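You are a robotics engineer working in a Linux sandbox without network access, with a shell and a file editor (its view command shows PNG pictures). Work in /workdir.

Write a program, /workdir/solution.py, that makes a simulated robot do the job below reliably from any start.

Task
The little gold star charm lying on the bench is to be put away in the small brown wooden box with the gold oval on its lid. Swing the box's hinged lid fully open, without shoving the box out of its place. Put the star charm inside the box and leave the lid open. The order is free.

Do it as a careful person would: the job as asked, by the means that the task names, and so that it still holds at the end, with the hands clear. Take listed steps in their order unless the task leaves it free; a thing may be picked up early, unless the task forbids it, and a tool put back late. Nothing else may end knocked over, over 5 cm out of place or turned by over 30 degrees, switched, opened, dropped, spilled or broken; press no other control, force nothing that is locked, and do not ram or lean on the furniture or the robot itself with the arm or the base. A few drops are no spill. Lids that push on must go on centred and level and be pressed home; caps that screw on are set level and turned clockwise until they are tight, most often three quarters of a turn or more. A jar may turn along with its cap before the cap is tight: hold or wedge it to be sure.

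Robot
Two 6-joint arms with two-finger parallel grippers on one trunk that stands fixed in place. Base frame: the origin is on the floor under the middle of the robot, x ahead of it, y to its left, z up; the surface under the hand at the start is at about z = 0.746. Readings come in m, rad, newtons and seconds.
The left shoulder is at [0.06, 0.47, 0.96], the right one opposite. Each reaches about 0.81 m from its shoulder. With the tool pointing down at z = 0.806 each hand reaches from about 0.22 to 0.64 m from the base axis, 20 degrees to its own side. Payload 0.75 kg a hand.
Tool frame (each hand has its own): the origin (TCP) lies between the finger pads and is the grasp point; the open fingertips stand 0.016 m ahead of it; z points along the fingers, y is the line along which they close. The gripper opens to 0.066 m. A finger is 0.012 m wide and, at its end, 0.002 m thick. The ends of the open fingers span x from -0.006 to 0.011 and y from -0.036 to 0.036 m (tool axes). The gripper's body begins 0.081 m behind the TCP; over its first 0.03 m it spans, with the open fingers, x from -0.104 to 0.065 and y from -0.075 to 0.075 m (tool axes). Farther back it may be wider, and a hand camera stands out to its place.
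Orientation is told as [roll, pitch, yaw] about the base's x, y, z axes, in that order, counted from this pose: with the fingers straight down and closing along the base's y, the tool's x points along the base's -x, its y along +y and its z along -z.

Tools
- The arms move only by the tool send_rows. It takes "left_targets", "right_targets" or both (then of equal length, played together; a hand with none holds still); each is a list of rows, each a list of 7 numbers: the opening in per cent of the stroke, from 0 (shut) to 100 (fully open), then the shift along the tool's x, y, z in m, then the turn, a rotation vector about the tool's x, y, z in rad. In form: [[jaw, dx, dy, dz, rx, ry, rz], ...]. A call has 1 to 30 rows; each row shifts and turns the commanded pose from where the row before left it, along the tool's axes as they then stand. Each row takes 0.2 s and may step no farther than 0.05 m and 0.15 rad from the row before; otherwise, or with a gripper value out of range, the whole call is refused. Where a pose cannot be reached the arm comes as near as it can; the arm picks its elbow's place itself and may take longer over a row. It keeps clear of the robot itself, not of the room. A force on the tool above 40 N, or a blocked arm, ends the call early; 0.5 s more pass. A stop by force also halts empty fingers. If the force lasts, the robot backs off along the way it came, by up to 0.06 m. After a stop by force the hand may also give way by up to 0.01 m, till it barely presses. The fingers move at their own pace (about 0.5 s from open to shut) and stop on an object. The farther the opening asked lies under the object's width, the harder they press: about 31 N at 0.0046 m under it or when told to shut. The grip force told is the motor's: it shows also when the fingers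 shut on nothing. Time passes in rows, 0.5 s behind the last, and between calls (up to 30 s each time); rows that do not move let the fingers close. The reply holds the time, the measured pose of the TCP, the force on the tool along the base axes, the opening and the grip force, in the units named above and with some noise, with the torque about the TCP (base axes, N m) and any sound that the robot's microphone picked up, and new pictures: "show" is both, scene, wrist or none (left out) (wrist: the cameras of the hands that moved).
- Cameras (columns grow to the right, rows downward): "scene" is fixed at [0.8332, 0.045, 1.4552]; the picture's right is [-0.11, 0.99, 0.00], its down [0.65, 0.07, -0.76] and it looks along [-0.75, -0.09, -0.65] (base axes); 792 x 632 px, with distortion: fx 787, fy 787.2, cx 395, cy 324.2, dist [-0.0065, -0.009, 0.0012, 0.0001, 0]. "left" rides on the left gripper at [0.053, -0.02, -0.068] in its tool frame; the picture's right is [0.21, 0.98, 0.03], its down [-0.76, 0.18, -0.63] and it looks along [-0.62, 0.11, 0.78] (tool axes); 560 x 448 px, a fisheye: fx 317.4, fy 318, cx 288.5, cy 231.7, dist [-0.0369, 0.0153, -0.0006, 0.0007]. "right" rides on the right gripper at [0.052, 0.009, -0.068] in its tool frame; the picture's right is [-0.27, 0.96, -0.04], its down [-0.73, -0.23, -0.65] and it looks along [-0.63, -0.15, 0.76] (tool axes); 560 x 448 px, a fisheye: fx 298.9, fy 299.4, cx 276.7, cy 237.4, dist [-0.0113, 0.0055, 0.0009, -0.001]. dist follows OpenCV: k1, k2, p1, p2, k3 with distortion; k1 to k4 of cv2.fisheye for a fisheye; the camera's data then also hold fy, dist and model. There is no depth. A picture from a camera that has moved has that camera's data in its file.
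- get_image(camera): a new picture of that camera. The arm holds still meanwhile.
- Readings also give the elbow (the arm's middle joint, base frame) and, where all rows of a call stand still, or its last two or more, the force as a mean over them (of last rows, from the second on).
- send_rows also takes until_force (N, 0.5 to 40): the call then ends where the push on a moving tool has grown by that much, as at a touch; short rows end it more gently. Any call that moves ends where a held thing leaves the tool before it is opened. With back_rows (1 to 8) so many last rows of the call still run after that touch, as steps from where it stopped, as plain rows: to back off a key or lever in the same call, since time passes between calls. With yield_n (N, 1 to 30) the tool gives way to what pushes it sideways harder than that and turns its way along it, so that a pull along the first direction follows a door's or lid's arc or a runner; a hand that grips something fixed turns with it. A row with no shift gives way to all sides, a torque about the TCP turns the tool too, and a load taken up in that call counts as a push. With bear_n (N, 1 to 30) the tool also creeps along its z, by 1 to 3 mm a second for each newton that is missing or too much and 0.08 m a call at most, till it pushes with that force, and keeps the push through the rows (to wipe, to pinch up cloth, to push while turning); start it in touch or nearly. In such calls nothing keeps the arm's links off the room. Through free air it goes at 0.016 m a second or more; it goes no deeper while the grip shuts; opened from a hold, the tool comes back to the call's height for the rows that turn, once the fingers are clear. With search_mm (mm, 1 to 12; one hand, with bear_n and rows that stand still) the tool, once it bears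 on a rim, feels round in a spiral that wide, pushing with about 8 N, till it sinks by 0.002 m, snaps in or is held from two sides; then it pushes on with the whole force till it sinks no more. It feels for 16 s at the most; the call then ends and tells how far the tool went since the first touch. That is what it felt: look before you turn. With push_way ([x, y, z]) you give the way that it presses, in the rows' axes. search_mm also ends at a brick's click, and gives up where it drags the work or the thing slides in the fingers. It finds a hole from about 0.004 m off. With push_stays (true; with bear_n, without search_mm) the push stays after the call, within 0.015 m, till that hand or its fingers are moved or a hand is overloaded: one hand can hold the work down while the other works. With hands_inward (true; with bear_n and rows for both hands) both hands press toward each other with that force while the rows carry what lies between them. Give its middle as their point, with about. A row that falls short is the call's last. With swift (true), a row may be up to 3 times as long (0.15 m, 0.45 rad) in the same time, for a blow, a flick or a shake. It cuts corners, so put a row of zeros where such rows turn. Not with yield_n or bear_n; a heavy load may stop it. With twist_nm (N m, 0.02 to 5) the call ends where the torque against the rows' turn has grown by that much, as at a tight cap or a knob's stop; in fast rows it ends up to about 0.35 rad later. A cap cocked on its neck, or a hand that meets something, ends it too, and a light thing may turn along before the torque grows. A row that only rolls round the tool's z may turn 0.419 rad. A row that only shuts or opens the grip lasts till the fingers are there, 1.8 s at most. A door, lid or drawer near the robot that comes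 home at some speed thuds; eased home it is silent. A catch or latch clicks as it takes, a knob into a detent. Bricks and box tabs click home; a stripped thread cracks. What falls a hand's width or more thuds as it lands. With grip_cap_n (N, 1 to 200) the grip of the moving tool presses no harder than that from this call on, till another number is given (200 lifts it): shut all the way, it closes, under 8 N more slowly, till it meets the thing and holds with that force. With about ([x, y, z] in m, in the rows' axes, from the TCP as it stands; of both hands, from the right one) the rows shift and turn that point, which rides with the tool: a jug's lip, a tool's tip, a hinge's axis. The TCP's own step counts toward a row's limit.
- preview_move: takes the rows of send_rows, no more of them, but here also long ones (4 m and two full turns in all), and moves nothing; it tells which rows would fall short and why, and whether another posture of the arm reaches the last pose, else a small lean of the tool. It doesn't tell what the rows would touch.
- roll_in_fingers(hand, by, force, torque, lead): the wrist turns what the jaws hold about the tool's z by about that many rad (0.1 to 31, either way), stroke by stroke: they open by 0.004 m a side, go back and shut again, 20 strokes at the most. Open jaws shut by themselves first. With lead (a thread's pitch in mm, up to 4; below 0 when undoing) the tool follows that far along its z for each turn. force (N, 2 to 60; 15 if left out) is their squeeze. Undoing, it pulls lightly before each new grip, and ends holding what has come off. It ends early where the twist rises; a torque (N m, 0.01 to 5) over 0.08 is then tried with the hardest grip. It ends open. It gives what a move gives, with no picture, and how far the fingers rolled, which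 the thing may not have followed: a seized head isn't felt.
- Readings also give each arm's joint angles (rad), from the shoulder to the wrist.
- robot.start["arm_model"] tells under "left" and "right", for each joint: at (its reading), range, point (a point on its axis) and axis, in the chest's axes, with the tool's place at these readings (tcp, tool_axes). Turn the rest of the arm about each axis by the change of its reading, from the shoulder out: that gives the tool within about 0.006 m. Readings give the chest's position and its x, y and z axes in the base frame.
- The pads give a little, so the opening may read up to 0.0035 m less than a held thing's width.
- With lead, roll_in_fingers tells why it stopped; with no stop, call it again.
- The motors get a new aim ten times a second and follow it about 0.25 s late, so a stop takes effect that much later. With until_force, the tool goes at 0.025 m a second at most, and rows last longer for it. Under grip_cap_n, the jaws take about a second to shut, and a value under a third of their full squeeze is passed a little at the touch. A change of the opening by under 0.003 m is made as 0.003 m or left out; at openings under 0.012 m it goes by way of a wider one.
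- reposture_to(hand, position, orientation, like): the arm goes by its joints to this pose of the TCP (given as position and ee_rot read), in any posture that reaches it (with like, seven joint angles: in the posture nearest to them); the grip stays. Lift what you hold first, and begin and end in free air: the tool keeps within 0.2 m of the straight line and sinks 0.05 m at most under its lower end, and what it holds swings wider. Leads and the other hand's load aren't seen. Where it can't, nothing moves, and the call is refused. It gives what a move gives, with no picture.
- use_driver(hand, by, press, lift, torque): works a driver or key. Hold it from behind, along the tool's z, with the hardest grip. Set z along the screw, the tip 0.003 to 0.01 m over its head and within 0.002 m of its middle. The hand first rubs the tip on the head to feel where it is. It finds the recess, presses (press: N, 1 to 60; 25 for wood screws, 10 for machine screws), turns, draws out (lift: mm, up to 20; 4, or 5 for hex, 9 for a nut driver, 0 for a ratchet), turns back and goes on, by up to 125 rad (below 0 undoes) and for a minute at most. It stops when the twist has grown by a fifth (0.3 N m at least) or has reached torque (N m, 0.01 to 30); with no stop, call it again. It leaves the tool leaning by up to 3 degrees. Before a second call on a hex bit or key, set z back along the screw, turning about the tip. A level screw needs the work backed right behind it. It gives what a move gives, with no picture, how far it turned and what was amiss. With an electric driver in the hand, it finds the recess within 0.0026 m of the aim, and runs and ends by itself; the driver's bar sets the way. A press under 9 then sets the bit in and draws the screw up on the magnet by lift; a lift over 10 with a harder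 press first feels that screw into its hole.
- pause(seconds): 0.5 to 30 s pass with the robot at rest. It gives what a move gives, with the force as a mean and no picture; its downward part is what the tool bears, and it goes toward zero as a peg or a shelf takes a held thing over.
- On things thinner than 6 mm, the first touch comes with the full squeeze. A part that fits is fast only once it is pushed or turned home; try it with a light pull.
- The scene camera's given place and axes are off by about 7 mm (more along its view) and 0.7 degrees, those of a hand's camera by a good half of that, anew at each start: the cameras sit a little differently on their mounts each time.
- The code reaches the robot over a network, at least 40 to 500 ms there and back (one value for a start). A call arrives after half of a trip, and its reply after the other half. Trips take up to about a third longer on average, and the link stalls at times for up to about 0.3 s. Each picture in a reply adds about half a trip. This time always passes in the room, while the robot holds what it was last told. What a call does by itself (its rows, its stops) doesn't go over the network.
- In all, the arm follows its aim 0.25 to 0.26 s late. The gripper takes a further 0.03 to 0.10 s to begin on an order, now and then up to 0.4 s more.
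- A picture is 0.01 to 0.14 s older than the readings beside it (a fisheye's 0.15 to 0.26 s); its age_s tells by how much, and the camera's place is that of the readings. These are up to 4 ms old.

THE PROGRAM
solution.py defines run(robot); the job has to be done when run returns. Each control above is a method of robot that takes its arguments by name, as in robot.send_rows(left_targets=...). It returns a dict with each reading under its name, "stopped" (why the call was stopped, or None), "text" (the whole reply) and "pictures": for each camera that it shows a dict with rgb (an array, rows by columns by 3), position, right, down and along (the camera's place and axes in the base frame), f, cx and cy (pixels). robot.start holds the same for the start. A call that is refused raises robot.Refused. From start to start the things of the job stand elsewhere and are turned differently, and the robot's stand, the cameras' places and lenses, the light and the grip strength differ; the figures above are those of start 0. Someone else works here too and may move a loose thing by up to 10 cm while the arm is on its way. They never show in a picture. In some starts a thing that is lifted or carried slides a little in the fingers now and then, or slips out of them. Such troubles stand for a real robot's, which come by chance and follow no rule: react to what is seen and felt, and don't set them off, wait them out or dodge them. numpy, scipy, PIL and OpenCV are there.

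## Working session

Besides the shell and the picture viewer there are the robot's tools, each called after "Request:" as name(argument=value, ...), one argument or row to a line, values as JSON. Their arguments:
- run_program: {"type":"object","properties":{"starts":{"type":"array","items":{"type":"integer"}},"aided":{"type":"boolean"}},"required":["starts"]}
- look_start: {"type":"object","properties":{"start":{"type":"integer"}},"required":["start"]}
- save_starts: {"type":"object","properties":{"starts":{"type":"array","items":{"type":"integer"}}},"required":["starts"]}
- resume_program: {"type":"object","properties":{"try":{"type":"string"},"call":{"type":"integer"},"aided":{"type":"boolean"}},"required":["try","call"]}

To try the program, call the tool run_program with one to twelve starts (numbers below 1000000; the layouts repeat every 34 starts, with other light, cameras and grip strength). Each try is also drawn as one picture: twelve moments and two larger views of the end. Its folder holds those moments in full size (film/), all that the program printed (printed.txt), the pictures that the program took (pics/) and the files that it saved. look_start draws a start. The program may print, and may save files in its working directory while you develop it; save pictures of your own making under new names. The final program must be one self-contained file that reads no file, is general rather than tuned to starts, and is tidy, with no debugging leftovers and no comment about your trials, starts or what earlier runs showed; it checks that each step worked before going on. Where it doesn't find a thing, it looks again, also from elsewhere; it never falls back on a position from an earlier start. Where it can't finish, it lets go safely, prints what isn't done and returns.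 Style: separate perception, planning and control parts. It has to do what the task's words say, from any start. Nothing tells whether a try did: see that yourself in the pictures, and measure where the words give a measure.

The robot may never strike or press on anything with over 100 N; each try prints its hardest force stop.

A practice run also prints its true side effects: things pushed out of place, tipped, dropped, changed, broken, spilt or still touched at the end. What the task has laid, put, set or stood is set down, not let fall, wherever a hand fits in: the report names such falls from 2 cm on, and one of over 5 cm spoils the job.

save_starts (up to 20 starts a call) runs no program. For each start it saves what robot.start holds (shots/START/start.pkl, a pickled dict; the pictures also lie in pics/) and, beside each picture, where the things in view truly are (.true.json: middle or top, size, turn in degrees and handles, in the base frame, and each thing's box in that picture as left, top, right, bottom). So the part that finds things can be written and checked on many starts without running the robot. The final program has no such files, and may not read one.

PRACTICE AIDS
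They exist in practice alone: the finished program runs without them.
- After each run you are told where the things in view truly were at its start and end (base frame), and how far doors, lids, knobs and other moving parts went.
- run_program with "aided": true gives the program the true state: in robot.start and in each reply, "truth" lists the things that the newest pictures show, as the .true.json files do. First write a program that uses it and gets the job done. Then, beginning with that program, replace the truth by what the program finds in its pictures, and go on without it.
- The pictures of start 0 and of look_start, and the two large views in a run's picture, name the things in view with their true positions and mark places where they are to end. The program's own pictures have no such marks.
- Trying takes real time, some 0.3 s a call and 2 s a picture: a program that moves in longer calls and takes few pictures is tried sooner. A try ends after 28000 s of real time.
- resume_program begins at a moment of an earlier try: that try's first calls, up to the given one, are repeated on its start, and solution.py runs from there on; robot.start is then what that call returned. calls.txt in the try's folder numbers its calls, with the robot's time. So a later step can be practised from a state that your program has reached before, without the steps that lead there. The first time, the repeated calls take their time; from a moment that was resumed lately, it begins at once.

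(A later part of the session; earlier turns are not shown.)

```bash
cd /workdir && sed -n 1,520p solution.py
```

```text
"""Open the wooden box's lid and put the gold star charm inside.

Perception fits models of the box, the star and the fingers to the pictures.
Planning picks the hand and the tool poses that reach and keep clear.
Control moves the soft arms there by eye and checks each step.
"""
import copy
import itertools
from collections import deque
from contextlib import contextmanager, suppress
from dataclasses import dataclass, replace

import cv2
import numpy as np
from scipy.ndimage import maximum_filter1d, minimum_filter1d
from scipy.optimize import least_squares
from scipy.spatial.transform import Rotation

UP = np.array([0.0, 0.0, 1.0])
HANDS = ("left", "right")


def other_hand(hand):
    return HANDS[1 - HANDS.index(hand)]


# ================================================================== geometry

def unit(v):
    v = np.asarray(v, float)
    return v / (np.linalg.norm(v, axis=-1, keepdims=True) + 1e-12)


def turn(rotvec):
    return Rotation.from_rotvec(rotvec).as_matrix()


def rotvec_of(matrix):
    return Rotation.from_matrix(matrix).as_rotvec()


def heading(yaw):
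    return np.array([np.cos(yaw), np.sin(yaw), 0.0])


def level(v):
    return np.asarray(v) * [1.0, 1.0, 0.0]


@dataclass(frozen=True)
class Pose:
    """A frame: its origin and its axes (the columns)."""
    origin: np.ndarray
    axes: np.ndarray

    def to_world(self, points):
        return np.asarray(points) @ self.axes.T + self.origin

    def to_local(self, points):
        return (np.asarray(points) - self.origin) @ self.axes

    def inverse(self):
        return Pose(-self.origin @ self.axes, self.axes.T)

    def shifted(self, shift):
        return Pose(self.origin + shift, self.axes)

    def nudged(self, step):
        """Shifted by step[:3] and turned about its own origin by step[3:6]."""
        return Pose(self.origin + step[:3], turn(step[3:6]) @ self.axes)

    def turned_about(self, point, rotvec):
        spin = turn(rotvec)
        return Pose(point + spin @ (self.origin - point), spin @ self.axes)

    def step_to(self, other):
        return np.r_[other.origin - self.origin, rotvec_of(other.axes @ self.axes.T)]

    def __matmul__(self, other):
        return Pose(self.to_world(other.origin), self.axes @ other.axes)


@dataclass(frozen=True)
class Block:
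    """A cuboid, given by its lowest and highest corner in a frame."""
    pose: Pose
    low: np.ndarray
    high: np.ndarray

    def corners(self):
        return self.pose.to_world(list(itertools.product(*zip(self.low, self.high))))

    def distance(self, points):
        """How far the points lie outside; below zero inside."""
        local = self.pose.to_local(points)
        beyond = np.maximum(self.low - local, local - self.high)
        return np.linalg.norm(np.maximum(beyond, 0), axis=-1) + np.minimum(beyond.max(-1), 0)

    def entry(self, eye, points):
        """Where the lines from the eye (0) through the points (1) enter; inf if they miss."""
        start = self.pose.to_local(eye)
        way = self.pose.to_local(points) - start + 1e-12
        a, b = (self.low - start) / way, (self.high - start) / way
        near, far = np.minimum(a, b).max(-1), np.maximum(a, b).min(-1)
        return np.where((near < far) & (far > 0), near, np.inf)


# ================================================================ perception

WORLD = Pose(np.zeros(3), np.eye(3))
PLATFORM = Block(WORLD, np.array([-0.3, -0.62, 0.7]), np.array([0.19, 0.62, 0.838]))  # the robot's own
BENCH_Z = 0.75  # rough height of the bench; the hand cameras measure the true one
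BENCH_LOW, BENCH_HIGH = np.array([0.17, -0.45]), np.array([0.60, 0.45])  # the part searched


class Picture:
    """A picture with its camera and its colour maps (relative to the bench's colour)."""

    def __init__(self, data):
        axes = Rotation.from_matrix(np.column_stack([data["right"], data["down"], data["along"]]))
        self.pose = Pose(np.array(data["position"], float), axes.as_matrix())
        self.focal = np.array([data["f"], data.get("fy", data["f"])])
        self.centre = np.array([data["cx"], data["cy"]])
        self.fisheye = data.get("model") == "fisheye"
        self.dist = np.array(data.get("dist", np.zeros(5)), float)
        self.size = np.array(data["rgb"].shape[1::-1])
        self.hidden = np.zeros(data["rgb"].shape[:2], np.float32)

        raw = cv2.GaussianBlur(np.asarray(data["rgb"], np.float32), (0, 0), 0.8)
        bench = self._bench_colour(raw)
        self.gleam = raw[..., :2].mean(2) / (raw[..., :2].mean(2).max() + 1e-3)  # 1 is the picture's own white
        self.glare = cv2.erode((raw.min(2) > 249).astype(np.float32), np.ones((7, 7), np.uint8))
        self.rgb = raw / bench
        self.light = self.rgb.mean(2)
        log = np.log(self.rgb + 0.06)
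        self.yellow, self.red = log[..., 1] - log[..., 2], log[..., 0] - log[..., 1]
        blue_lack = np.minimum(3 * np.log(bench[2] / (raw[..., 2] + 1)), 0.3)  # stands in where red is overexposed
        self.red = np.where(raw[..., 0] > 251, np.maximum(self.red, blue_lack), self.red)
        patch = np.ones((5, 5), np.uint8)
        even = cv2.morphologyEx(self.light, cv2.MORPH_GRADIENT, patch) < 0.14
        pale = (np.hypot(self.yellow, self.red) < 0.1) & (self.light > 0.45)
        self.bare = cv2.erode((even & pale).astype(np.float32), patch)

    def _bench_colour(self, raw):
        grid = np.stack(np.meshgrid(np.arange(0.24, 0.52, 0.008), np.arange(-0.4, 0.4, 0.008), BENCH_Z), -1)
        pixels = self.project(grid.reshape(-1, 3))
        pixels = pixels[self.inside(pixels)].astype(int)
        colours = raw[pixels[:, 1], pixels[:, 0]] if len(pixels) > 30 else raw[::8, ::8].reshape(-1, 3)
        darkest = colours.min(1)
        return np.median(colours[darkest >= 0.75 * np.percentile(darkest, 92)], axis=0) + 1e-3

    def seen_from(self, pose):
        """The same picture, with the camera taken to stand at this pose."""
        other = copy.copy(self)
        other.pose = pose
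        return other

    def without(self, *blocks):
        """The same picture, with these blocks and their fringes counted as hidden."""
        other = copy.copy(self)
        other.hidden = self.hidden.copy()
        for block in blocks:
            outline = self.outline_of(block).astype(np.int32)
            cv2.polylines(cv2.fillConvexPoly(other.hidden, outline, 1), [outline], True, 1, 12)
        return other

    def outline_of(self, block):
        corners = block.corners()
        return cv2.convexHull(self.project((corners[:, None] + corners[None]).reshape(-1, 3) / 2).astype(np.float32))

    def _distort(self, x, y):
        if self.fisheye:
            r2 = x * x + y * y
            gain = 1 + r2 * np.polyval(self.dist[3::-1], r2)
            return np.stack([x * gain, y * gain], -1)
        k1, k2, p1, p2, k3 = self.dist
        r2 = np.minimum(x * x + y * y, 1.0)
        gain = 1 + r2 * (k1 + r2 * (k2 + r2 * k3))
        return np.stack([x * gain + 2 * p1 * x * y + p2 * (r2 + 2 * x * x),
                         y * gain + 2 * p2 * x * y + p1 * (r2 + 2 * y * y)], -1)

    def project(self, points):
        x, y, z = np.moveaxis(self.pose.to_local(points), -1, 0)
        if self.fisheye:
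            r = np.hypot(x, y) + 1e-12
            scale = np.arctan2(r, z) / r
        else:
            scale = 1 / np.maximum(z, 1e-3)
        return self._distort(x * scale, y * scale) * self.focal + self.centre

    def ray(self, pixel):
        wanted = (np.asarray(pixel, float) - self.centre) / self.focal
        xy = wanted.copy()
        for _ in range(8):
            xy += wanted - self._distort(*xy)
        r = np.linalg.norm(xy) + 1e-12
        way = np.r_[xy * np.sin(r) / r, np.cos(r)] if self.fisheye else np.r_[xy, 1.0]
        return self.pose.axes @ unit(way)

    def on_level(self, pixel, z):
        """The point at height z that shows at this pixel."""
        ray = self.ray(pixel)
        return self.pose.origin + ray * (z - self.pose.origin[2]) / min(ray[2], -1e-3)

    def pixels_per_metre(self, point):
        return self.focal[0] / np.linalg.norm(point - self.pose.origin)

    def inside(self, pixels):
        ok = ((pixels >= 3) & (pixels <= self.size - 4)).all(-1)
        if self.fisheye:
            ok &= np.linalg.norm(pixels - self.centre, axis=-1) < 0.52 * self.size[0]
        return ok

    def shows(self, pixels):
        return self.inside(pixels) & (sample(self.hidden, pixels) < 0.5)


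def sample(image, pixels):
    """Interpolated values of an image at an array of pixels."""
    grid = np.asarray(pixels, np.float32).reshape(-1, pixels.shape[-2], 2)
    values = cv2.remap(image, grid, None, cv2.INTER_LINEAR, borderMode=cv2.BORDER_REPLICATE)
    return values.reshape(pixels.shape[:-1] + image.shape[2:])


def unproven(pictures, points):
    """The share of the points that no picture shows to lie in free air, with bare bench behind them."""
    pixels = [picture.project(points) for picture in pictures]
    return 1 - np.max([sample(p.bare, at) * p.shows(at) for p, at in zip(pictures, pixels)], axis=0).mean()


@dataclass
class Edges:
    """Points on a model's edges, each with the edge's direction, its outer side and its kind."""
    points: np.ndarray
    along: np.ndarray
    outward: np.ndarray
    kinds: np.ndarray

    def __getitem__(self, keep):
        return Edges(self.points[keep], self.along[keep], self.outward[keep], self.kinds[keep])

    @staticmethod
    def of(points, along, outward, kind):
        return Edges(points, np.broadcast_to(along, points.shape), np.broadcast_to(outward, points.shape),
                     np.full(len(points), kind))

    @staticmethod
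    def join(parts):
        return Edges(*(np.concatenate([getattr(p, name) for p in parts])
                       for name in ("points", "along", "outward", "kinds")))

    def in_picture(self, picture):
        """Their pixels and the outward normals there."""
        pixels = picture.project(self.points)
        along = unit(picture.project(self.points + 1e-4 * self.along) - pixels)
        normals = along[:, ::-1] * [1, -1]
        outward = picture.project(self.points + 1e-4 * self.outward) - pixels
        return pixels, normals * np.sign((normals * outward).sum(1, keepdims=True))


def seek_edges(picture, edges, strength_of, reach):
    """Search across each edge point for the picture's edge.

    Gives the pixels found, the normals, the distances and the strengths (1 and more is a clear edge).
    """
    pixels, normals = edges.in_picture(picture)
    steps = np.linspace(-reach, reach, 41)

    def across(image, offset):
        return sample(image, pixels[:, None] + normals[:, None] * (steps + offset)[None, :, None])

    strength = strength_of(across, edges.kinds)
    best = (strength * np.exp(-0.5 * (steps / reach) ** 2)).argmax(1)
    peak = strength[np.arange(len(best)), best] * (np.abs(steps[best]) < reach)
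    return pixels + normals * steps[best][:, None], normals, steps[best], peak


def robust_fit(misses_of, weights, state, spread, scale):
    """The state that makes the misses (pixels) small, held near zero by its expected spread."""
    for _ in range(4):
        misses = misses_of(state)
        slopes = np.column_stack([(misses_of(state + 1e-3 * step) - misses) / 1e-3 for step in np.diag(spread)])
        w = weights / (1 + (misses / scale) ** 2) ** 2 / scale ** 2 / 4
        state = state - spread * np.linalg.solve(slopes.T @ (slopes * w[:, None]) + np.eye(len(state)),
                                                 slopes.T @ (w * misses) + state / spread)
    return state


# ---- the fingers, in the tool frame; y counts from the pad outward

FINGERTIP = np.array([0.0022, 0.0, 0.016])
FINGER_END = np.array([[0.0072, 0.0021, 0.016], [0.0072, 0.0001, 0.016],
                       [-0.0027, 0.0001, 0.016], [-0.0027, 0.0021, 0.016]])
FINGER_FLARE = np.array([[0.197, 0.437, -1], [0.197, 0.1, -1], [-0.356, 0.1, -1], [-0.356, 0.437, -1]])


def finger_section(width, side, back):
    """The four corners of a finger's cross-section so far behind its end."""
    return (FINGER_END + back * FINGER_FLARE + [0, width / 2, 0]) * [1, side, 1]


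def finger_edges(width):
    parts = []
    for side in (-1, 1):
        end, rear = finger_section(width, side, 0), finger_section(width, side, 0.03)
        for a, b, count, outward in ((rear[0], end[0], 16, [1.0, 0, 0]), (end[1], end[2], 8, [0, -side, 0.0]),
                                     (end[2], rear[2], 16, [0, -side, 0.0])):
            parts.append(Edges.of(a + np.linspace(0.1, 0.9, count)[:, None] * (b - a), unit(b - a), outward, "finger"))
    return Edges.join(parts)


def fit_camera_mount(picture, width):
    """Where a hand camera truly sits, from how it sees the fingers; the picture is in the tool frame.

    Gives the camera's pose and the share of the fingers' outline that agrees with it.
    """
    edges, given = finger_edges(width), picture.pose

    def contrast(shift):
        pixels, normals = edges.in_picture(picture.seen_from(given.shifted(shift)))
        outer, inner = (sample(picture.light, pixels + k * normals) for k in (4, -4))
        return np.mean((outer - inner) / (outer + inner + 0.1))

    def strength_of(across, _):
        return (across(picture.light, 1) - across(picture.light, -1)) / 0.08

    shift = max(itertools.product(np.arange(-0.012, 0.0121, 0.002), repeat=3), key=contrast)
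    state, spread = np.r_[shift, 0, 0, 0], np.array([0.004] * 3 + [0.004] * 3)
    for reach in (8, 5, 3, 2):
        found, normals, _, strength = seek_edges(picture.seen_from(given.nudged(state)), edges, strength_of, reach)

        def misses_of(step):
            return ((picture.seen_from(given.nudged(step)).project(edges.points) - found) * normals).sum(1)

        weights = np.clip(strength, 0, 1)
        state = robust_fit(misses_of, weights, state, spread, 0.45 * reach)
    return given.nudged(state), float(np.mean(weights * (np.abs(misses_of(state)) < 1.0)))


def finger_mask(picture, width):
    """Where the fingers hide the view; the picture is in the tool frame."""
    mask = np.zeros(picture.hidden.shape, np.uint8)
    for side, back in itertools.product((-1, 1), np.arange(0, 0.075, 0.005)):
        corners = np.vstack([finger_section(width, side, back), finger_section(width, side, back + 0.005)])
        cv2.fillConvexPoly(mask, cv2.convexHull(picture.project(corners).astype(np.int32)), 1)
    return cv2.dilate(mask, cv2.getStructuringElement(cv2.MORPH_ELLIPSE, (9, 9))).astype(np.float32)


# ---- the box. Its frame stands on the bench under its middle, with x toward the tab.
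#      The lid's frame lies in the hinge.

BODY = np.array([-0.0425, -0.06, 0.0]), np.array([0.0425, 0.06, 0.062])
HINGE = np.array([-0.0425, 0.0, 0.064])
LID = np.array([0.0, -0.0602, -0.002]), np.array([0.0853, 0.0602, 0.0083])
TAB = np.array([0.085, -0.007, 0.0]), np.array([0.095, 0.007, 0.004])
WALL, FLOOR = 0.005, 0.03
FIGURE = np.array([-0.013, -0.015, FLOOR]), np.array([0.013, 0.015, 0.057])  # stands in the box's middle
OVAL = np.array([0.0225, 0.036])
DOT = np.array([0.0062, 0.0066])
ROUNDING = {"body": 0.0006, "lid": 0.0033, "tab": 0.001}
FULLY_OPEN = np.radians(100)


@dataclass(frozen=True)
class Box:
    pose: Pose
    angle: float  # of the lid
    score: float = 0.0  # share of the model's edges that the picture bore out

    @property
    def front(self):
        return self.pose.axes[:, 0]

    @property
    def side(self):
        return self.pose.axes[:, 1]

    @property
    def lid(self):
        return self.pose @ Pose(HINGE, turn([0, -self.angle, 0]))

    @property
    def tab(self):
        return self.lid.to_world((TAB[0] + TAB[1]) / 2)

    @property
    def yaw(self):
        return np.arctan2(self.front[1], self.front[0])

    @property
    def opened(self):
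        return replace(self, angle=FULLY_OPEN)

    def blocks(self):
        lid = self.lid
        return {"body": Block(self.pose, *BODY), "lid": Block(lid, *LID), "tab": Block(lid, *TAB)}

    def nudged(self, step):
        return Box(self.pose.nudged(step), self.angle + step[6])


def outline_edges(block, eye, rounding, spacing, kind):
    """Points on the outline of a cuboid with rounded edges."""
    low, high = block.low + rounding, block.high - rounding
    local_eye = block.pose.to_local(eye)
    facing = np.array([local_eye < low, local_eye > high])
    parts = []
    for k, a, b in itertools.product(range(3), (0, 1), (0, 1)):
        i, j = (k + 1) % 3, (k + 2) % 3
        if facing[a, i] == facing[b, j]:
            continue
        count = max(1, int((high[k] - low[k]) / spacing))
        points = np.empty((count, 3))
        points[:, i], points[:, j] = (low, high)[a][i], (low, high)[b][j]
        points[:, k] = low[k] + (high[k] - low[k]) * (np.arange(count) + 0.5) / count
        outward = unit(np.cross(np.eye(3)[k], points[0] - local_eye))
        outward *= np.sign(outward @ (points[0] - (low + high) / 2))
        parts.append(Edges.of(block.pose.to_world(points + rounding * outward), block.pose.axes[:, k],
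                              block.pose.axes @ outward, kind))
    return Edges.join(parts)


def inlay_edges(lid, radii, count, kind):
    """Points on a gold ellipse in the middle of the lid's top."""
    t = np.arange(count) * 2 * np.pi / count
    outward = np.column_stack([radii[0] * np.cos(t), radii[1] * np.sin(t), 0 * t])
    along = np.column_stack([-radii[0] * np.sin(t), radii[1] * np.cos(t), 0 * t])
    middle = [(LID[0][0] + LID[1][0]) / 2, 0, LID[1][2]]
    return Edges.of(lid.to_world(outward + middle), unit(along) @ lid.axes.T, unit(outward) @ lid.axes.T, kind)


def box_edges(picture, box):
    """The edges of the box that this picture should show."""
    eye, blocks, lid = picture.pose.origin, box.blocks(), box.lid
    parts = []
    for name, block in blocks.items():
        edges = outline_edges(block, eye, ROUNDING[name], 0.002 if name == "tab" else 0.004, name)
        beside = edges.points + 0.002 * edges.outward
        keep = np.ones(len(beside), bool)
        for other in blocks.keys() - {name}:
            keep &= blocks[other].entry(eye, beside) > (1.02 if name == "tab" else 1e3)
        parts.append(edges[keep])
    if unit(lid.to_local(eye) - LID[1] * [0.5, 0, 1])[2] > 0.25:
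        parts += [inlay_edges(lid, OVAL, 48, "oval"), inlay_edges(lid, DOT, 12, "dot")]
    edges = Edges.join(parts)
    return edges[picture.shows(picture.project(edges.points)) & (PLATFORM.entry(eye, edges.points) > 1)]


def box_edge_strength(picture, box):
    """How to tell the box's edges: wood against the rest, gold lines on wood, the tab's rim."""
    green = np.ascontiguousarray(picture.rgb[..., 1:].mean(2))
    line = max(2.0, 0.0015 * picture.pixels_per_metre(box.lid.origin))

    def strength_of(across, kinds):
        contrast = np.linalg.norm(across(picture.rgb, 1) - across(picture.rgb, -1), axis=-1)
        sharp = np.sqrt(contrast / 0.05)
        wood = np.clip((across(picture.red, -2.5) - across(picture.red, 2.5)) / 0.08, 0, 1)
        oval = (across(green, 0) - np.maximum(across(green, -line), across(green, line))) / 0.03
        dot = (across(green, -1) - across(green, 1)) / 0.04
        kinds = kinds[:, None]
        return np.select([kinds == "oval", kinds == "dot", kinds == "tab"], [oval, dot, sharp], wood * sharp)

    return strength_of


def fit_box(picture, guess, spread):
    """Pull a guess of the box onto the picture's edges."""
    state = np.zeros(7)
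    strength_of = box_edge_strength(picture, guess)
    close_up = picture.pixels_per_metre(guess.tab) > 2800
    for reach in (26, 18) * int(close_up) + (12, 8, 5, 3, 2.5):
        box = guess.nudged(state)
        edges = box_edges(picture, box)
        if len(edges.points) < 25:
            return replace(guess, score=0.0)
        found, normals, _, strength = seek_edges(picture, edges, strength_of, reach)
        on_body = (edges.kinds == "body")[:, None]
        local = np.where(on_body, box.pose.to_local(edges.points), box.lid.to_local(edges.points))

        def misses_of(step):
            moved = guess.nudged(step)
            points = np.where(on_body, moved.pose.to_world(local), moved.lid.to_world(local))
            return ((picture.project(points) - found) * normals).sum(1)

        weights = np.clip(strength, 0, 1)
        state = robust_fit(misses_of, weights, state, spread, 0.45 * reach)
    expected = len(weights) + 10 - 0.7 * sample(picture.glare, picture.project(edges.points)).sum()
    score = (weights * np.exp(-0.5 * (misses_of(state) / 1.2) ** 2)).sum() / expected
    box = guess.nudged(state)
    return replace(box, score=float(score + min(0.0, box.angle + 0.03)))


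def wood_map(picture, shrink):
    """A small map: +1 on wood, -1 on other things, about 0 where the robot or glare may hide the box."""
    wood = np.clip((picture.red - 0.11) / 0.05, -1, 1)
    wood[picture.glare > 0.5] = -0.1
    wood[((picture.light < 0.33) & (wood < 0.5)) | (picture.hidden > 0.5)] = 0
    return cv2.resize(wood, None, fx=1 / shrink, fy=1 / shrink, interpolation=cv2.INTER_AREA)


def slide_onto_wood(picture, wood, shrink, box, slack):
    """Move a guess across the view, by up to slack (m), to where its silhouette covers most wood."""
    middle = box.pose.to_world([0, 0, 0.05])
    room = int(min(slack * picture.pixels_per_metre(middle), 150) / shrink) + 1
    shape = np.zeros((wood.shape[0] + 2 * room, wood.shape[1] + 2 * room), np.uint8)
    for name in ("body", "lid"):
        outline = picture.outline_of(box.blocks()[name]) / shrink + room - 0.4
        cv2.fillConvexPoly(shape, (16 * outline).astype(np.int32), 1, shift=4)
    x, y, w, h = cv2.boundingRect(shape)
    if w == 0:
        return -np.inf, box
    window = np.pad(wood, 2 * room)[y:y + h + 2 * room, x:x + w + 2 * room]
    cover = cv2.matchTemplate(window, shape[y:y + h, x:x + w].astype(np.float32), cv2.TM_CCORR)
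    _, best, _, place = cv2.minMaxLoc(cover)
    pixel = picture.project(middle) + (np.array(place) - room) * shrink
    moved = picture.pose.origin + picture.ray(pixel) * np.linalg.norm(middle - picture.pose.origin)
    if abs(moved[2] - middle[2]) > 0.01 and picture.ray(pixel)[2] < -0.6:
        moved = picture.on_level(pixel, middle[2])
    return best, replace(box, pose=box.pose.shifted(moved - middle))
```

```bash
cd /workdir && sed -n 520,1060p solution.py
```

```text
def best_box(picture, guesses, slack, spread, tries):
    """The best fit from the first guess and from those whose silhouettes suit the picture most."""
    shrink = 4 if picture.fisheye else 2
    wood = wood_map(picture, shrink)
    slid = sorted((slide_onto_wood(picture, wood, shrink, g, slack) for g in guesses), key=lambda s: -s[0])
    fits = [fit_box(picture, box, spread) for box in guesses[:1] + [box for _, box in slid[:tries]]]
    return max(fits, key=lambda box: box.score, default=None)


def brass_evidence(picture, box):
    """How clearly the tab and the crank's knob stand out where this guess has them; below zero if they are missing."""
    blocks = box.blocks()
    evidence = 0.0
    for frame, middle in ((box.lid, [0.0915, 0, 0.003]), (box.pose, [0.066, 0.019, 0.03])):
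        points = frame.to_world(np.array(middle) + np.outer([-0.016, 0.016, -0.003, 0, 0.003], [0, 1, 0]))
        pixels = picture.project(points)
        covered = min(blocks[name].entry(picture.pose.origin, points[3]) for name in ("body", "lid")) < 1
        if picture.shows(pixels).all() and not covered:
            gold = sample(picture.yellow - picture.red, pixels)
            evidence += np.clip(gold[2:].max() - gold[:2].min() - 0.13, -0.1, 0.2)
    return evidence


def right_way_round(picture, box, spread, trust=0.0):
    """A shut box has the same outline from both sides: choose the side that has the tab."""
    if box.angle > 0.35:
        return box
    turned = fit_box(picture, Box(box.pose @ upright(np.zeros(3), np.pi), 0.0), spread)
    gain = turned.score + brass_evidence(picture, turned) - box.score - brass_evidence(picture, box)
    return turned if gain > trust else box


def slit_depth(picture, box):
    """How much darker than its banks (0 to 1) the seam is between the lid and the box's front."""
    seam = np.stack(np.meshgrid(BODY[1][0], np.linspace(-0.052, 0.052, 27), np.linspace(0.054, 0.076, 45)), -1)[:, 0]
    pixels = picture.project(box.pose.to_world(seam))
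    light = cv2.blur(sample(picture.rgb, pixels)[..., 0], (5, 1)) + 0.02
    banks = np.minimum(np.maximum.accumulate(light, 1), np.maximum.accumulate(light[:, ::-1], 1)[:, ::-1])
    depths = 1 - (light / banks).min(1)[picture.shows(pixels).all(1)]
    return float(np.median(depths)) if len(depths) else 0.0


def box_spread(tilt, lid=0.25):
    """How far off a guess may be, given the doubt (rad) about the camera's tilt and the lid's angle."""
    return np.array([0.03, 0.03, 0.015, tilt, tilt, 0.2, lid])


def upright(origin, yaw):
    return Pose(np.asarray(origin, float), turn(yaw * UP))


def on_bench(point):
    return bool((point[:2] > BENCH_LOW).all() and (point[:2] < BENCH_HIGH).all())


def find_box(picture, spread, yaws, angles):
    """Search the whole picture for the box, near one of these yaws and with its lid near one of these angles."""
    mask = cv2.morphologyEx((picture.red > 0.12).astype(np.uint8), cv2.MORPH_OPEN, np.ones((5, 5), np.uint8))
    _, _, stats, middles = cv2.connectedComponentsWithStats(mask)
    guesses = []
    for area, pixel in zip(stats[1:, cv2.CC_STAT_AREA], middles[1:]):
        middle = picture.on_level(pixel, BENCH_Z + 0.04)
        if on_bench(middle) and area > 0.003 * picture.pixels_per_metre(middle) ** 2:
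            guesses += [Box(upright(middle - 0.04 * UP, yaw), angle) for yaw in yaws for angle in angles]
    return best_box(picture, guesses, 0.04, spread, 16)


def discover_box(picture):
    """Find the box with nothing known of it."""
    spread = box_spread(0.07 if picture.fisheye else 0.01)
    fits = [find_box(picture, spread, np.radians(np.arange(0, 360, 12)), angles)
            for angles in ((0.03, 0.25), (0.6, 1.1, FULLY_OPEN))]
    box = max(filter(None, fits), key=lambda box: box.score, default=None)
    return right_way_round(picture, box, spread) if box and box.score > 0.4 else None


def aligned_with(picture, box):
    """The picture with its camera shifted so that the box shows where it is known to be."""
    seen = refind_box(picture, box, box_spread(0.01, 0.04))
    if seen is None or np.linalg.norm(box.pose.origin - seen.pose.origin) > 0.04:
        return picture
    return picture.seen_from(picture.pose.shifted(box.pose.origin - seen.pose.origin))


def refind_box(picture, box, spread):
    """Look for the box where it last was, else in the whole picture."""
    guesses = [box.nudged(np.array([0, 0, rise, 0, 0, yaw, 0]))
               for yaw in (0, -0.08, 0.08) for rise in (0, -0.012, 0.012)]
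    seen = best_box(picture, guesses, 0.05, spread, 4)
    enough = 0.52 - 0.4 * picture.glare.mean()
    if seen.score < enough:
        seen = find_box(picture, spread, box.yaw + np.linspace(-1.2, 1.2, 13), [box.angle])
    return seen if seen and seen.score >= enough else None


# ---- the star

STAR_RADII = np.array([0.0142, 0.007])  # to its points and to its notches
STAR_HEIGHT = 0.006
POINT_TO_POINT = 2 * np.pi / 5
SURELY_STAR, LIKELY_STAR = 1.0, 0.82


@dataclass(frozen=True)
class Star:
    middle: np.ndarray
    yaw: float  # of one of its points
    score: float = 0.0  # the silhouette's match, plus how much worse it matches when turned, less any clutter around

    @property
    def pose(self):
        return upright(self.middle, self.yaw)

    def turned_like(self, other):
        """The same star, told by the point nearest to the other's."""
        return replace(self, yaw=self.yaw + POINT_TO_POINT * np.round((other.yaw - self.yaw) / POINT_TO_POINT))


def star_outline(yaw=0.0):
    return np.array([STAR_RADII[k % 2] * heading(yaw + k * POINT_TO_POINT / 2) for k in range(10)])


def plane_grid(low, high, z, cell):
    return np.stack(np.meshgrid(*(np.arange(a, b + cell / 2, cell) for a, b in zip(low, high)), z), -1)[:, :, 0]


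def gold_map(picture, grid, cell, mirroring):
    """How golden the picture is on a grid. For a star that is mirroring a lamp, small white patches count too."""
    pixels = picture.project(grid)
    gold = sample(picture.yellow - 0.3 * np.abs(picture.red), pixels) / 0.3
    if mirroring:
        gleam = sample(picture.gleam, pixels)
        disc = cv2.getStructuringElement(cv2.MORPH_ELLIPSE, (2 * round(0.009 / cell) + 1,) * 2)
        gold += np.clip((cv2.morphologyEx(gleam, cv2.MORPH_TOPHAT, disc) - 0.04) / 0.05, 0, 1.2) * (gleam > 0.88)
    return np.clip(gold, -0.2, 1) * picture.shows(pixels)


def star_silhouette(view, yaw, size, cell, half):
    """The star as it shows on the level through its middle, when seen along the view."""
    shape = np.zeros((3 * (2 * half + 1),) * 2, np.uint8)
    for height in np.linspace(-0.4, 0.4, 7) * STAR_HEIGHT:
        outline = (size * star_outline(yaw) + height * view / view[2])[:, :2] / cell
        cv2.fillPoly(shape, [np.round(16 * (3 * (outline + half) + 1)).astype(np.int32)], 255, shift=4)
    return cv2.resize(shape.astype(np.float32) / 255, None, fx=1 / 3, fy=1 / 3, interpolation=cv2.INTER_AREA)


def fit_star(picture, near, mirroring):
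    """Match the star's silhouette around this point."""
    cell, half, slack = 0.0007, 24, 10
    grid = plane_grid(near[:2] - cell * (half + slack), near[:2] + cell * (half + slack), near[2], cell)
    gold = gold_map(picture, grid, cell, mirroring)
    view, blur = near - picture.pose.origin, 1.0 / (cell * picture.pixels_per_metre(near))
    window = cv2.getStructuringElement(cv2.MORPH_ELLIPSE, (2 * half + 1,) * 2).astype(np.float32)
    window /= window.sum()
    mean, mean_square = (cv2.matchTemplate(gold ** power, window, cv2.TM_CCORR) for power in (1, 2))
    contrast = np.sqrt(np.maximum(mean_square - mean ** 2, 0.08 ** 2))  # an even patch matches nothing

    def match(yaw, size):
        shape = cv2.GaussianBlur(star_silhouette(view, yaw, size, cell, half), (0, 0), blur)
        shape -= (window * shape).sum()
        shape *= window / np.sqrt((window * shape ** 2).sum() + 1e-6)
        _, score, _, (column, row) = cv2.minMaxLoc(cv2.matchTemplate(gold, shape, cv2.TM_CCORR) / contrast)
        return Star(grid[row + half, column + half], yaw, score)

    rough = sorted((match(yaw, 1.0) for yaw in np.arange(8) * POINT_TO_POINT / 8), key=lambda star: star.score)
    fits = [match(rough[-1].yaw + step, size) for step in np.linspace(-0.08, 0.08, 5) for size in (0.9, 1.0, 1.1)]
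    best = max(fits, key=lambda star: star.score)
    around = best.middle + [radius * heading(yaw) for radius in (0.026, 0.034) for yaw in np.arange(24) * np.pi / 12]
    return replace(best, score=best.score + rough[-1].score - rough[0].score - 0.12 * unproven([picture], around))


def find_star(picture, z, enough, low=BENCH_LOW, high=BENCH_HIGH):
    """The star whose middle is at about this height, in this part of the bench; None if none scores enough."""
    cell = 0.002
    grid = plane_grid(low, high, z, cell)
    stars = []
    for mirroring in (False, True):
        gold = gold_map(picture, grid, cell, mirroring)
        spots = cv2.GaussianBlur(gold, (0, 0), 0.005 / cell) - cv2.GaussianBlur(gold, (0, 0), 0.014 / cell)
        peaks = (spots > 0.08) & (spots == cv2.dilate(spots, np.ones((9, 9), np.uint8)))
        stars += [fit_star(picture, near, mirroring) for near in grid[peaks][np.argsort(-spots[peaks])[:12]]]
    return max((star for star in stars if star.score > enough), key=lambda star: star.score, default=None)


def star_on_bench(picture, box):
    star = find_star(picture, box.pose.origin[2] + STAR_HEIGHT / 2, SURELY_STAR)
    return star if star and box.blocks()["body"].entry(picture.pose.origin, star.middle) > 1 else None


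def refind_star(picture, star):
    """Look for the star where it last was, else all around there."""
    for reach, enough in ((0.015, SURELY_STAR), (0.15, SURELY_STAR), (0.015, LIKELY_STAR)):
        seen = find_star(picture, star.middle[2], enough, star.middle[:2] - reach, star.middle[:2] + reach)
        if seen:
            return seen.turned_like(star)
    return None


def star_in_box(picture, box):
    """Whether the star shows inside the open box: as a patch far more golden than the rim, or by its shape."""
    picture = picture.without(box.blocks()["lid"], box.blocks()["tab"]).seen_from(box.pose.inverse() @ picture.pose)
    outer = BODY[1][:2]
    grid = plane_grid(-outer, outer, BODY[1][2], 0.001)
    pixels = picture.project(grid)
    gold = sample(picture.yellow - 0.6 * picture.red, pixels) * picture.shows(pixels)
    rim = (outer - np.abs(grid[..., :2])).min(-1) < WALL
    if cv2.erode(gold * ~rim, np.ones((4, 4), np.uint8)).max() > max(0.0, np.percentile(gold[rim], 70)) + 0.22:
        return True
    inner = outer - WALL - STAR_RADII[1]
    return find_star(picture, FLOOR + STAR_HEIGHT / 2, LIKELY_STAR, -inner, inner) is not None


# ---- keeping track

ZERO_SPREAD = [0.025, 0.015, 0.015, 0.07, 0.04, 0.04]  # how far each joint may stand from its reading


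class BoxTracker:
    """A Kalman filter over the box's place and the joints' true zeros, fed by the hand cameras."""

    def __init__(self, models):
        self.models, self.box, self.calibrated = models, None, set()
        self.covariance = np.diag(np.r_[ZERO_SPREAD, ZERO_SPREAD, 0, 0, 0.01, 0] ** 2)

    def restart(self, seen):
        """Begin from a sighting from afar."""
        place = level(seen.pose.origin) + (self.box or seen).pose.origin * UP
        self.box = replace(seen, pose=upright(place, seen.yaw))
        self.covariance += np.diag(np.r_[np.zeros(12), 0.012, 0.012, 0, 0.015] ** 2)

    def update(self, hand, joints, seen):
        model, first = self.models[hand], 6 * HANDS.index(hand)
        middle = Pose(seen.pose.to_local(seen.lid.to_world(LID[1] * [0.5, 0, 1])), np.eye(3))
        in_hand = model.pose_at(joints).inverse() @ seen.pose @ middle
        place, drift = self.box.pose, [0.002, 0.002, 0.0005, 0.015]
        allowed = 1.0 if hand in self.calibrated else 4.0
        if (np.linalg.norm(level(seen.pose.origin - place.origin)) > 0.012 * allowed
                or seen.front @ self.box.front < np.cos(0.08 * allowed)):
            place, drift = upright(level(seen.pose.origin) + place.origin * UP, seen.yaw), [0.1, 0.1, 0.0005, 0.5]
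        self.covariance += np.diag(np.r_[np.full(12, 0.0015), drift] ** 2)
        whitening = np.linalg.inv(np.linalg.cholesky(self.covariance))

        def place_after(step):
            return place.nudged(np.r_[step[12:15], 0, 0, step[15]])

        def misses(step):
            by_hand, by_box = model.pose_at(joints + step[first:first + 6]) @ in_hand, place_after(step) @ middle
            return np.r_[whitening @ step, (by_hand.origin - by_box.origin) / 0.0004,
                         rotvec_of(by_hand.axes @ by_box.axes.T) / 0.01]

        fit = least_squares(misses, np.zeros(16), method="lm")
        self.covariance = np.linalg.inv(fit.jac.T @ fit.jac)
        for each, change in zip(HANDS, fit.x[:12].reshape(2, 6)):
            self.models[each].zeros += change
        self.box = replace(seen, pose=place_after(fit.x))
        self.calibrated.add(hand)


# ================================================================== planning
# A hand's pose is that of its fingertips: the tool's axes, set midway between the fingers' ends.

TIP_IN_TOOL = Pose(FINGERTIP, np.eye(3))
STROKE = 0.066
FORCE_LIMIT = 40  # the reading at which the robot ends a move
STRETCHED = 0.8  # the elbow's bend below which mere friction reads like a large force
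SHOULDER_STOP = 1.41  # the upper arm's greatest lean
HAND_PARTS = [([-0.038, -0.077, -0.125], [0.038, 0.077, -0.079]),  # the fingers' rail
              ([-0.107, -0.023, -0.145], [-0.030, 0.023, -0.084]),  # the housing on its back
              ([-0.035, -0.035, -0.230], [0.035, 0.035, -0.125])]   # the wrist
LINK_RADIUS = 0.04


def tool_axes(camera_side, pointing):
    """Tool axes whose z points this way and whose x, the camera's side, is nearest to that way."""
    z = unit(pointing)
    y = unit(np.cross(z, camera_side))
    return np.column_stack([np.cross(y, z), y, z])


def backed_off(pose, distance):
    return pose.shifted(-distance * pose.axes[:, 2])


def between(a, b, step=0.02, angle_step=0.1):
    """Poses along the straight way from a to b, without a."""
    way = a.step_to(b)
    count = int(max(np.linalg.norm(way[:3]) / step, np.linalg.norm(way[3:]) / angle_step)) + 1
    return [a.nudged(way * k / count) for k in range(1, count + 1)]


def skin(low, high, spacing=0.02):
    """Points on the faces of a cuboid."""
    grid = np.array(list(itertools.product(*(np.linspace(a, b, int((b - a) / spacing) + 2)
                                             for a, b in zip(low, high)))))
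    return grid[(np.isclose(grid, low) | np.isclose(grid, high)).any(1)]


class ArmModel:
    """An arm's kinematics and shape, and how far each joint truly stands from where it is read.

    Joints: the waist's heading, the upper arm's lean, the elbow's bend, the wrist's roll, pitch and roll.
    """

    def __init__(self, start, hand, camera):
        told = start["arm_model"][hand]
        shoulder, elbow, wrist = np.array(told["point"])[[1, 3, 5]]
        self.hand = hand
        self.shoulder = np.array(start["chest position"]) + shoulder
        self.upper, self.fore = np.linalg.norm(elbow - shoulder), np.linalg.norm(wrist - elbow)
        self.wrist_to_tip = FINGERTIP + UP * np.linalg.norm(told["tcp"] - wrist)
        self.most_pitch, self.most_roll = np.array(told["range"])[5:, 1]
        self.zeros = np.zeros(6)
        self.eye = camera - FINGERTIP
        self.parts = HAND_PARTS + [([0.03, camera[1] - 0.018, -0.11], camera + [0.015, 0.018, 0.013])]
        self.bulk = np.vstack([skin(*part) for part in self.parts]) - FINGERTIP
        self.finger = np.vstack([finger_section(0, 1, back) for back in np.arange(0, 0.096, 0.005)]) - FINGERTIP

    def elbow(self, joints):
        return self.shoulder + self.upper * (np.sin(joints[1]) * heading(joints[0]) + np.cos(joints[1]) * UP)

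    def forward(self, joints):
        forearm = Rotation.from_euler("ZY", [joints[0], joints[1] + joints[2]]).as_matrix()
        axes = forearm @ Rotation.from_euler("ZYZ", joints[3:]).as_matrix()
        return Pose(self.elbow(joints) + self.fore * forearm[:, 2] + axes @ self.wrist_to_tip, axes)

    def inverse(self, pose):
        """Beyond reach, the elbow's bend comes out as zero."""
        x, y, z = pose.to_world(-self.wrist_to_tip) - self.shoulder
        a, b = self.upper, self.fore
        bend = np.arccos(np.clip((x * x + y * y + z * z - a * a - b * b) / (2 * a * b), -1, 1))
        lean = np.arctan2(np.hypot(x, y), z) - np.arctan2(b * np.sin(bend), a + b * np.cos(bend))
        waist = np.arctan2(y, x)
        wrist = Rotation.from_euler("ZY", [waist, lean + bend]).as_matrix().T @ pose.axes
        return np.array([waist, lean, bend, np.arctan2(wrist[1, 2], wrist[0, 2]),
                         np.arccos(np.clip(wrist[2, 2], -1, 1)), np.arctan2(wrist[2, 1], -wrist[2, 0])])

    def pose_at(self, joints):
        """The true pose at these readings of the joints."""
        return self.forward(joints + self.zeros)

    def joints_for(self, pose):
        return self.inverse(pose) - self.zeros

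    def slopes(self, joints):
        """How the hand shifts (rows 0 to 2) and turns (rows 3 to 5) with each joint."""
        here = self.pose_at(joints)
        return np.column_stack([here.step_to(self.pose_at(joints + step)) for step in 1e-4 * np.eye(6)]) / 1e-4

    def leeway(self, joints):
        """How far (rad) the arm is from being stretched, from a straight wrist and from its stops."""
        _, lean, bend, twist, pitch, roll = joints
        return np.array([bend - 0.15, 2.6 - bend, 4 * (SHOULDER_STOP - lean), 1.9 - abs(twist), pitch - 0.15,
                         self.most_pitch - pitch, self.most_roll - abs(roll)])

    def strain(self, pose):
        """A cost that grows as the leeway shrinks; inf where too little is left for corrections."""
        leeway = self.leeway(self.joints_for(pose))
        if leeway.min() < 0.17:
            return np.inf
        return float(((0.25 / leeway) ** 2).sum() + 20 * max(0, 0.7 - leeway[0]) ** 2)

    def hand_points(self, width):
        finger = self.finger + [0, width / 2, 0]
        return np.vstack([finger, finger * [1, -1, 1], self.bulk])

    def clearances(self, pose, width, obstacles):
        """The arm's room from each obstacle, less what a point is uncertain by so far from the fingertips."""
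        local = self.hand_points(width)
        links = np.linspace(pose.to_world(-self.wrist_to_tip), self.elbow(self.inverse(pose)), 12)
        points = np.vstack([pose.to_world(local), links])
        margins = np.r_[0.09 * (np.linalg.norm(local[:, [0, 2]], axis=1) - 0.035),
                        np.full(len(links), LINK_RADIUS + 0.02)]
        return np.array([(obstacle.distance(points) - margins).min() for obstacle in obstacles])

    def clearance(self, pose, width, obstacles):
        return float(self.clearances(pose, width, obstacles).min())

    def blocks(self, pose, width):
        """The arm as an obstacle to the other one."""
        tool = pose @ TIP_IN_TOOL.inverse()
        blocks = [Block(tool, *map(np.array, part)) for part in self.parts]
        for back in (0.0, 0.032, 0.064):
            corners = np.vstack([finger_section(width, side, back + k) for side in (-1, 1) for k in (0, 0.032)])
            blocks.append(Block(tool, corners.min(0), corners.max(0)))
        elbow = self.elbow(self.inverse(pose))
        for end in (self.shoulder, pose.to_world(-self.wrist_to_tip)):
            frame = Pose(elbow, tool_axes(UP + level(elbow - end), end - elbow))
            blocks.append(Block(frame, np.full(3, -LINK_RADIUS), LINK_RADIUS + UP * np.linalg.norm(end - elbow)))
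        return blocks


# ---- what is in the way

UNSEEN_BENCH = Block(WORLD, np.array([0.15, -2, 0]), np.array([2, 2, BENCH_Z + 0.16]))
CRANK_SWEEP = np.array([0.04, -0.024, 0.006]), np.array([0.078, 0.024, 0.04])
CRANK = [(np.array([0.04, -0.005, 0.024]), np.array([0.059, 0.022, 0.035])),  # its axle and arm, and its knob
         (np.array([0.052, 0.011, 0.018]), np.array([0.078, 0.024, 0.036]))]


def surroundings(box):
    bench = Block(WORLD, np.array([0.15, -2, 0]), np.array([2, 2, box.pose.origin[2]]))
    return [bench, PLATFORM]


def obstacles_with(box):
    if box is None:
        return [UNSEEN_BENCH, PLATFORM]
    blocks = box.blocks()
    return surroundings(box) + [blocks["body"], blocks["lid"], Block(box.pose, *CRANK_SWEEP)]


def crowding(clearance, wanted):
    return np.inf if clearance < 0 else 3 * max(0.0, 1 - clearance / wanted) ** 2


def lowness(model, pose, box):
    """A cost for a hand that hangs low over the bench's back, where other things stand."""
    x, _, z = (pose.to_world(model.bulk) - box.pose.origin[2] * UP).T
    return 3 * (np.clip((x - 0.38) / 0.08, 0, 1) * np.clip((0.15 - z) / 0.06, 0, None) ** 2).max()


def cramping(model, pose, width, box):
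    return lowness(model, pose, box) + crowding(model.clearance(pose, width, surroundings(box)), 0.02)


def cheapest(options, rough_cost, extra_cost):
    """The option whose two costs add up least, and that sum; the extra one is slow to work out."""
    best, least = None, np.inf
    for cost, option in sorted(((rough_cost(o), o) for o in options), key=lambda pair: pair[0]):
        if cost >= least:
            break
        cost += extra_cost(option)
        if cost < least:
            best, least = option, cost
    return best, least


def leaning_axes(leans, headings=12, rolls=8):
    """Tool axes that point down with these leans, all around and rolled every way."""
    for lean in leans:
        for way, roll in itertools.product(range(headings if lean else 1), range(rolls)):
            yield (turn(lean * heading(2 * np.pi * way / headings))
                   @ tool_axes(heading(2 * np.pi * roll / rolls), -UP))


def lean_of(pose):
    return float(np.arccos(np.clip(-pose.axes[2, 2], -1, 1)))


# ---- ways through the air

DETOURS = np.array([[0, -1, 0, 0, 0.3, 0], [0, -1.3, 0.9, 0, 0.3, 0]])  # of the joints: upward, and up and inward


def rest_pose(model):
    side = np.sign(model.shoulder[1])
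    return Pose(np.array([0.37, 0.44 * side, BENCH_Z + 0.29]), tool_axes([-1, 0, 0], -UP))


def plan_view(model, target, distance, side, obstacles):
    """A pose whose fingers point at the target from this far, so that the camera sees it from about this side."""
    poses = (backed_off(Pose(target, axes), distance) for axes in leaning_axes((0, 0.2, 0.4, 0.6, 0.8)))

    def effort(pose):
        slant = np.linalg.norm(unit(pose.to_world(model.eye) - target) - unit(side))
        return model.strain(pose) + 1.5 * lean_of(pose) ** 2 + 5 * slant ** 2 + 0.3 * pose.axes[0, 0]

    return cheapest(poses, effort, lambda pose: crowding(model.clearance(pose, STROKE, obstacles) - 0.01, 0.03))[0]


def plan_front_view(models, box):
    """A hand and its pose from which the camera looks into the seam under the lid's front edge."""
    poses = [Pose(box.tab - axes @ [-aside, 0, ahead], axes) for axes in leaning_axes((0, 0.2, 0.4, 0.6), rolls=12)
             for aside, ahead in ((0.0, 0.05), (0.04, 0.04))]

    def effort(option):
        model, pose = models[option[0]], option[1]
        facing = unit(pose.to_world(model.eye) - box.tab) @ box.front
        return model.strain(pose) + lean_of(pose) ** 2 + 150 * (facing - 0.63) ** 2

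    def tightness(option):
        model, pose = models[option[0]], option[1]
        return lowness(model, pose, box) + crowding(model.clearance(pose, STROKE, obstacles_with(box)) - 0.005, 0.025)

    return cheapest(itertools.product(models, poses), effort, tightness)[0]


def easiness(model, start, goal, width, obstacles):
    """A rating for poses on the way: 1 with the room wanted, 0 with the least that will do."""
    ends = np.array([start.origin, goal.origin])
    at_ends = np.array([model.clearances(pose, width, obstacles) for pose in (start, goal)]) - 0.003

    def ease(pose):
        """A tight end excuses only the way near it."""
        wanted = (at_ends + 0.15 * np.linalg.norm(ends - pose.origin, axis=1)[:, None]).min(0).clip(None, 0.035)
        return 1 + ((model.clearances(pose, width, obstacles) - wanted) / np.maximum(0.6 * wanted, 0.002)).min()

    return ease


def plan_route(model, start, goal, width, obstacles):
    """Joint angles that lead from one pose to another, arching around what is in the way; None if none do."""
    a, b = model.joints_for(start), model.joints_for(goal)
    share = np.linspace(0, 1, int(np.abs(b - a).max() / 0.08) + 10)[1:, None]
    ease = easiness(model, start, goal, width, obstacles)
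    best, most = None, 0.0
    for size, detour in [(0, 0), *itertools.product((0.08, 0.16, 0.28, 0.42), DETOURS)]:
        way = a + share * (b - a) + size * np.sqrt(np.abs(np.sin(np.pi * share))) * detour
        if size and min(model.leeway(joints).min() for joints in way) < 0:
            continue
        least = min(ease(model.pose_at(joints)) for joints in np.vstack([way, (way + np.vstack([a, way[:-1]])) / 2]))
        if least >= 1:
            return way
        if least > most:
            best, most = way, least
    return best


# ---- the lid

PINCH = np.array([0.0915, 0.0, 0.002])  # in the lid's frame
TAB_OPENING = 0.036
APPROACH = 0.04
WALL_TOUCH = np.array([0.037, 0.06, 0.045])  # in the box's frame
MOST_TWIST = 0.17
STRADDLE_LEANS = (-0.25, -0.15, -0.07, 0.0, 0.12, 0.22)
HOLDING_FORCE = 25


@dataclass(frozen=True)
class Stroke:
    """A pinch on the tab's two sides, with which the hand turns along with the lid for a stretch."""
    hand: str
    camera_side: int  # 1: the camera is on the box's front side
    slant: float      # the hand's lean along the hinge ...
    lean: float       # ... and toward the box's front, as it takes the tab
    begin: float      # the lid's angles
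    end: float
```

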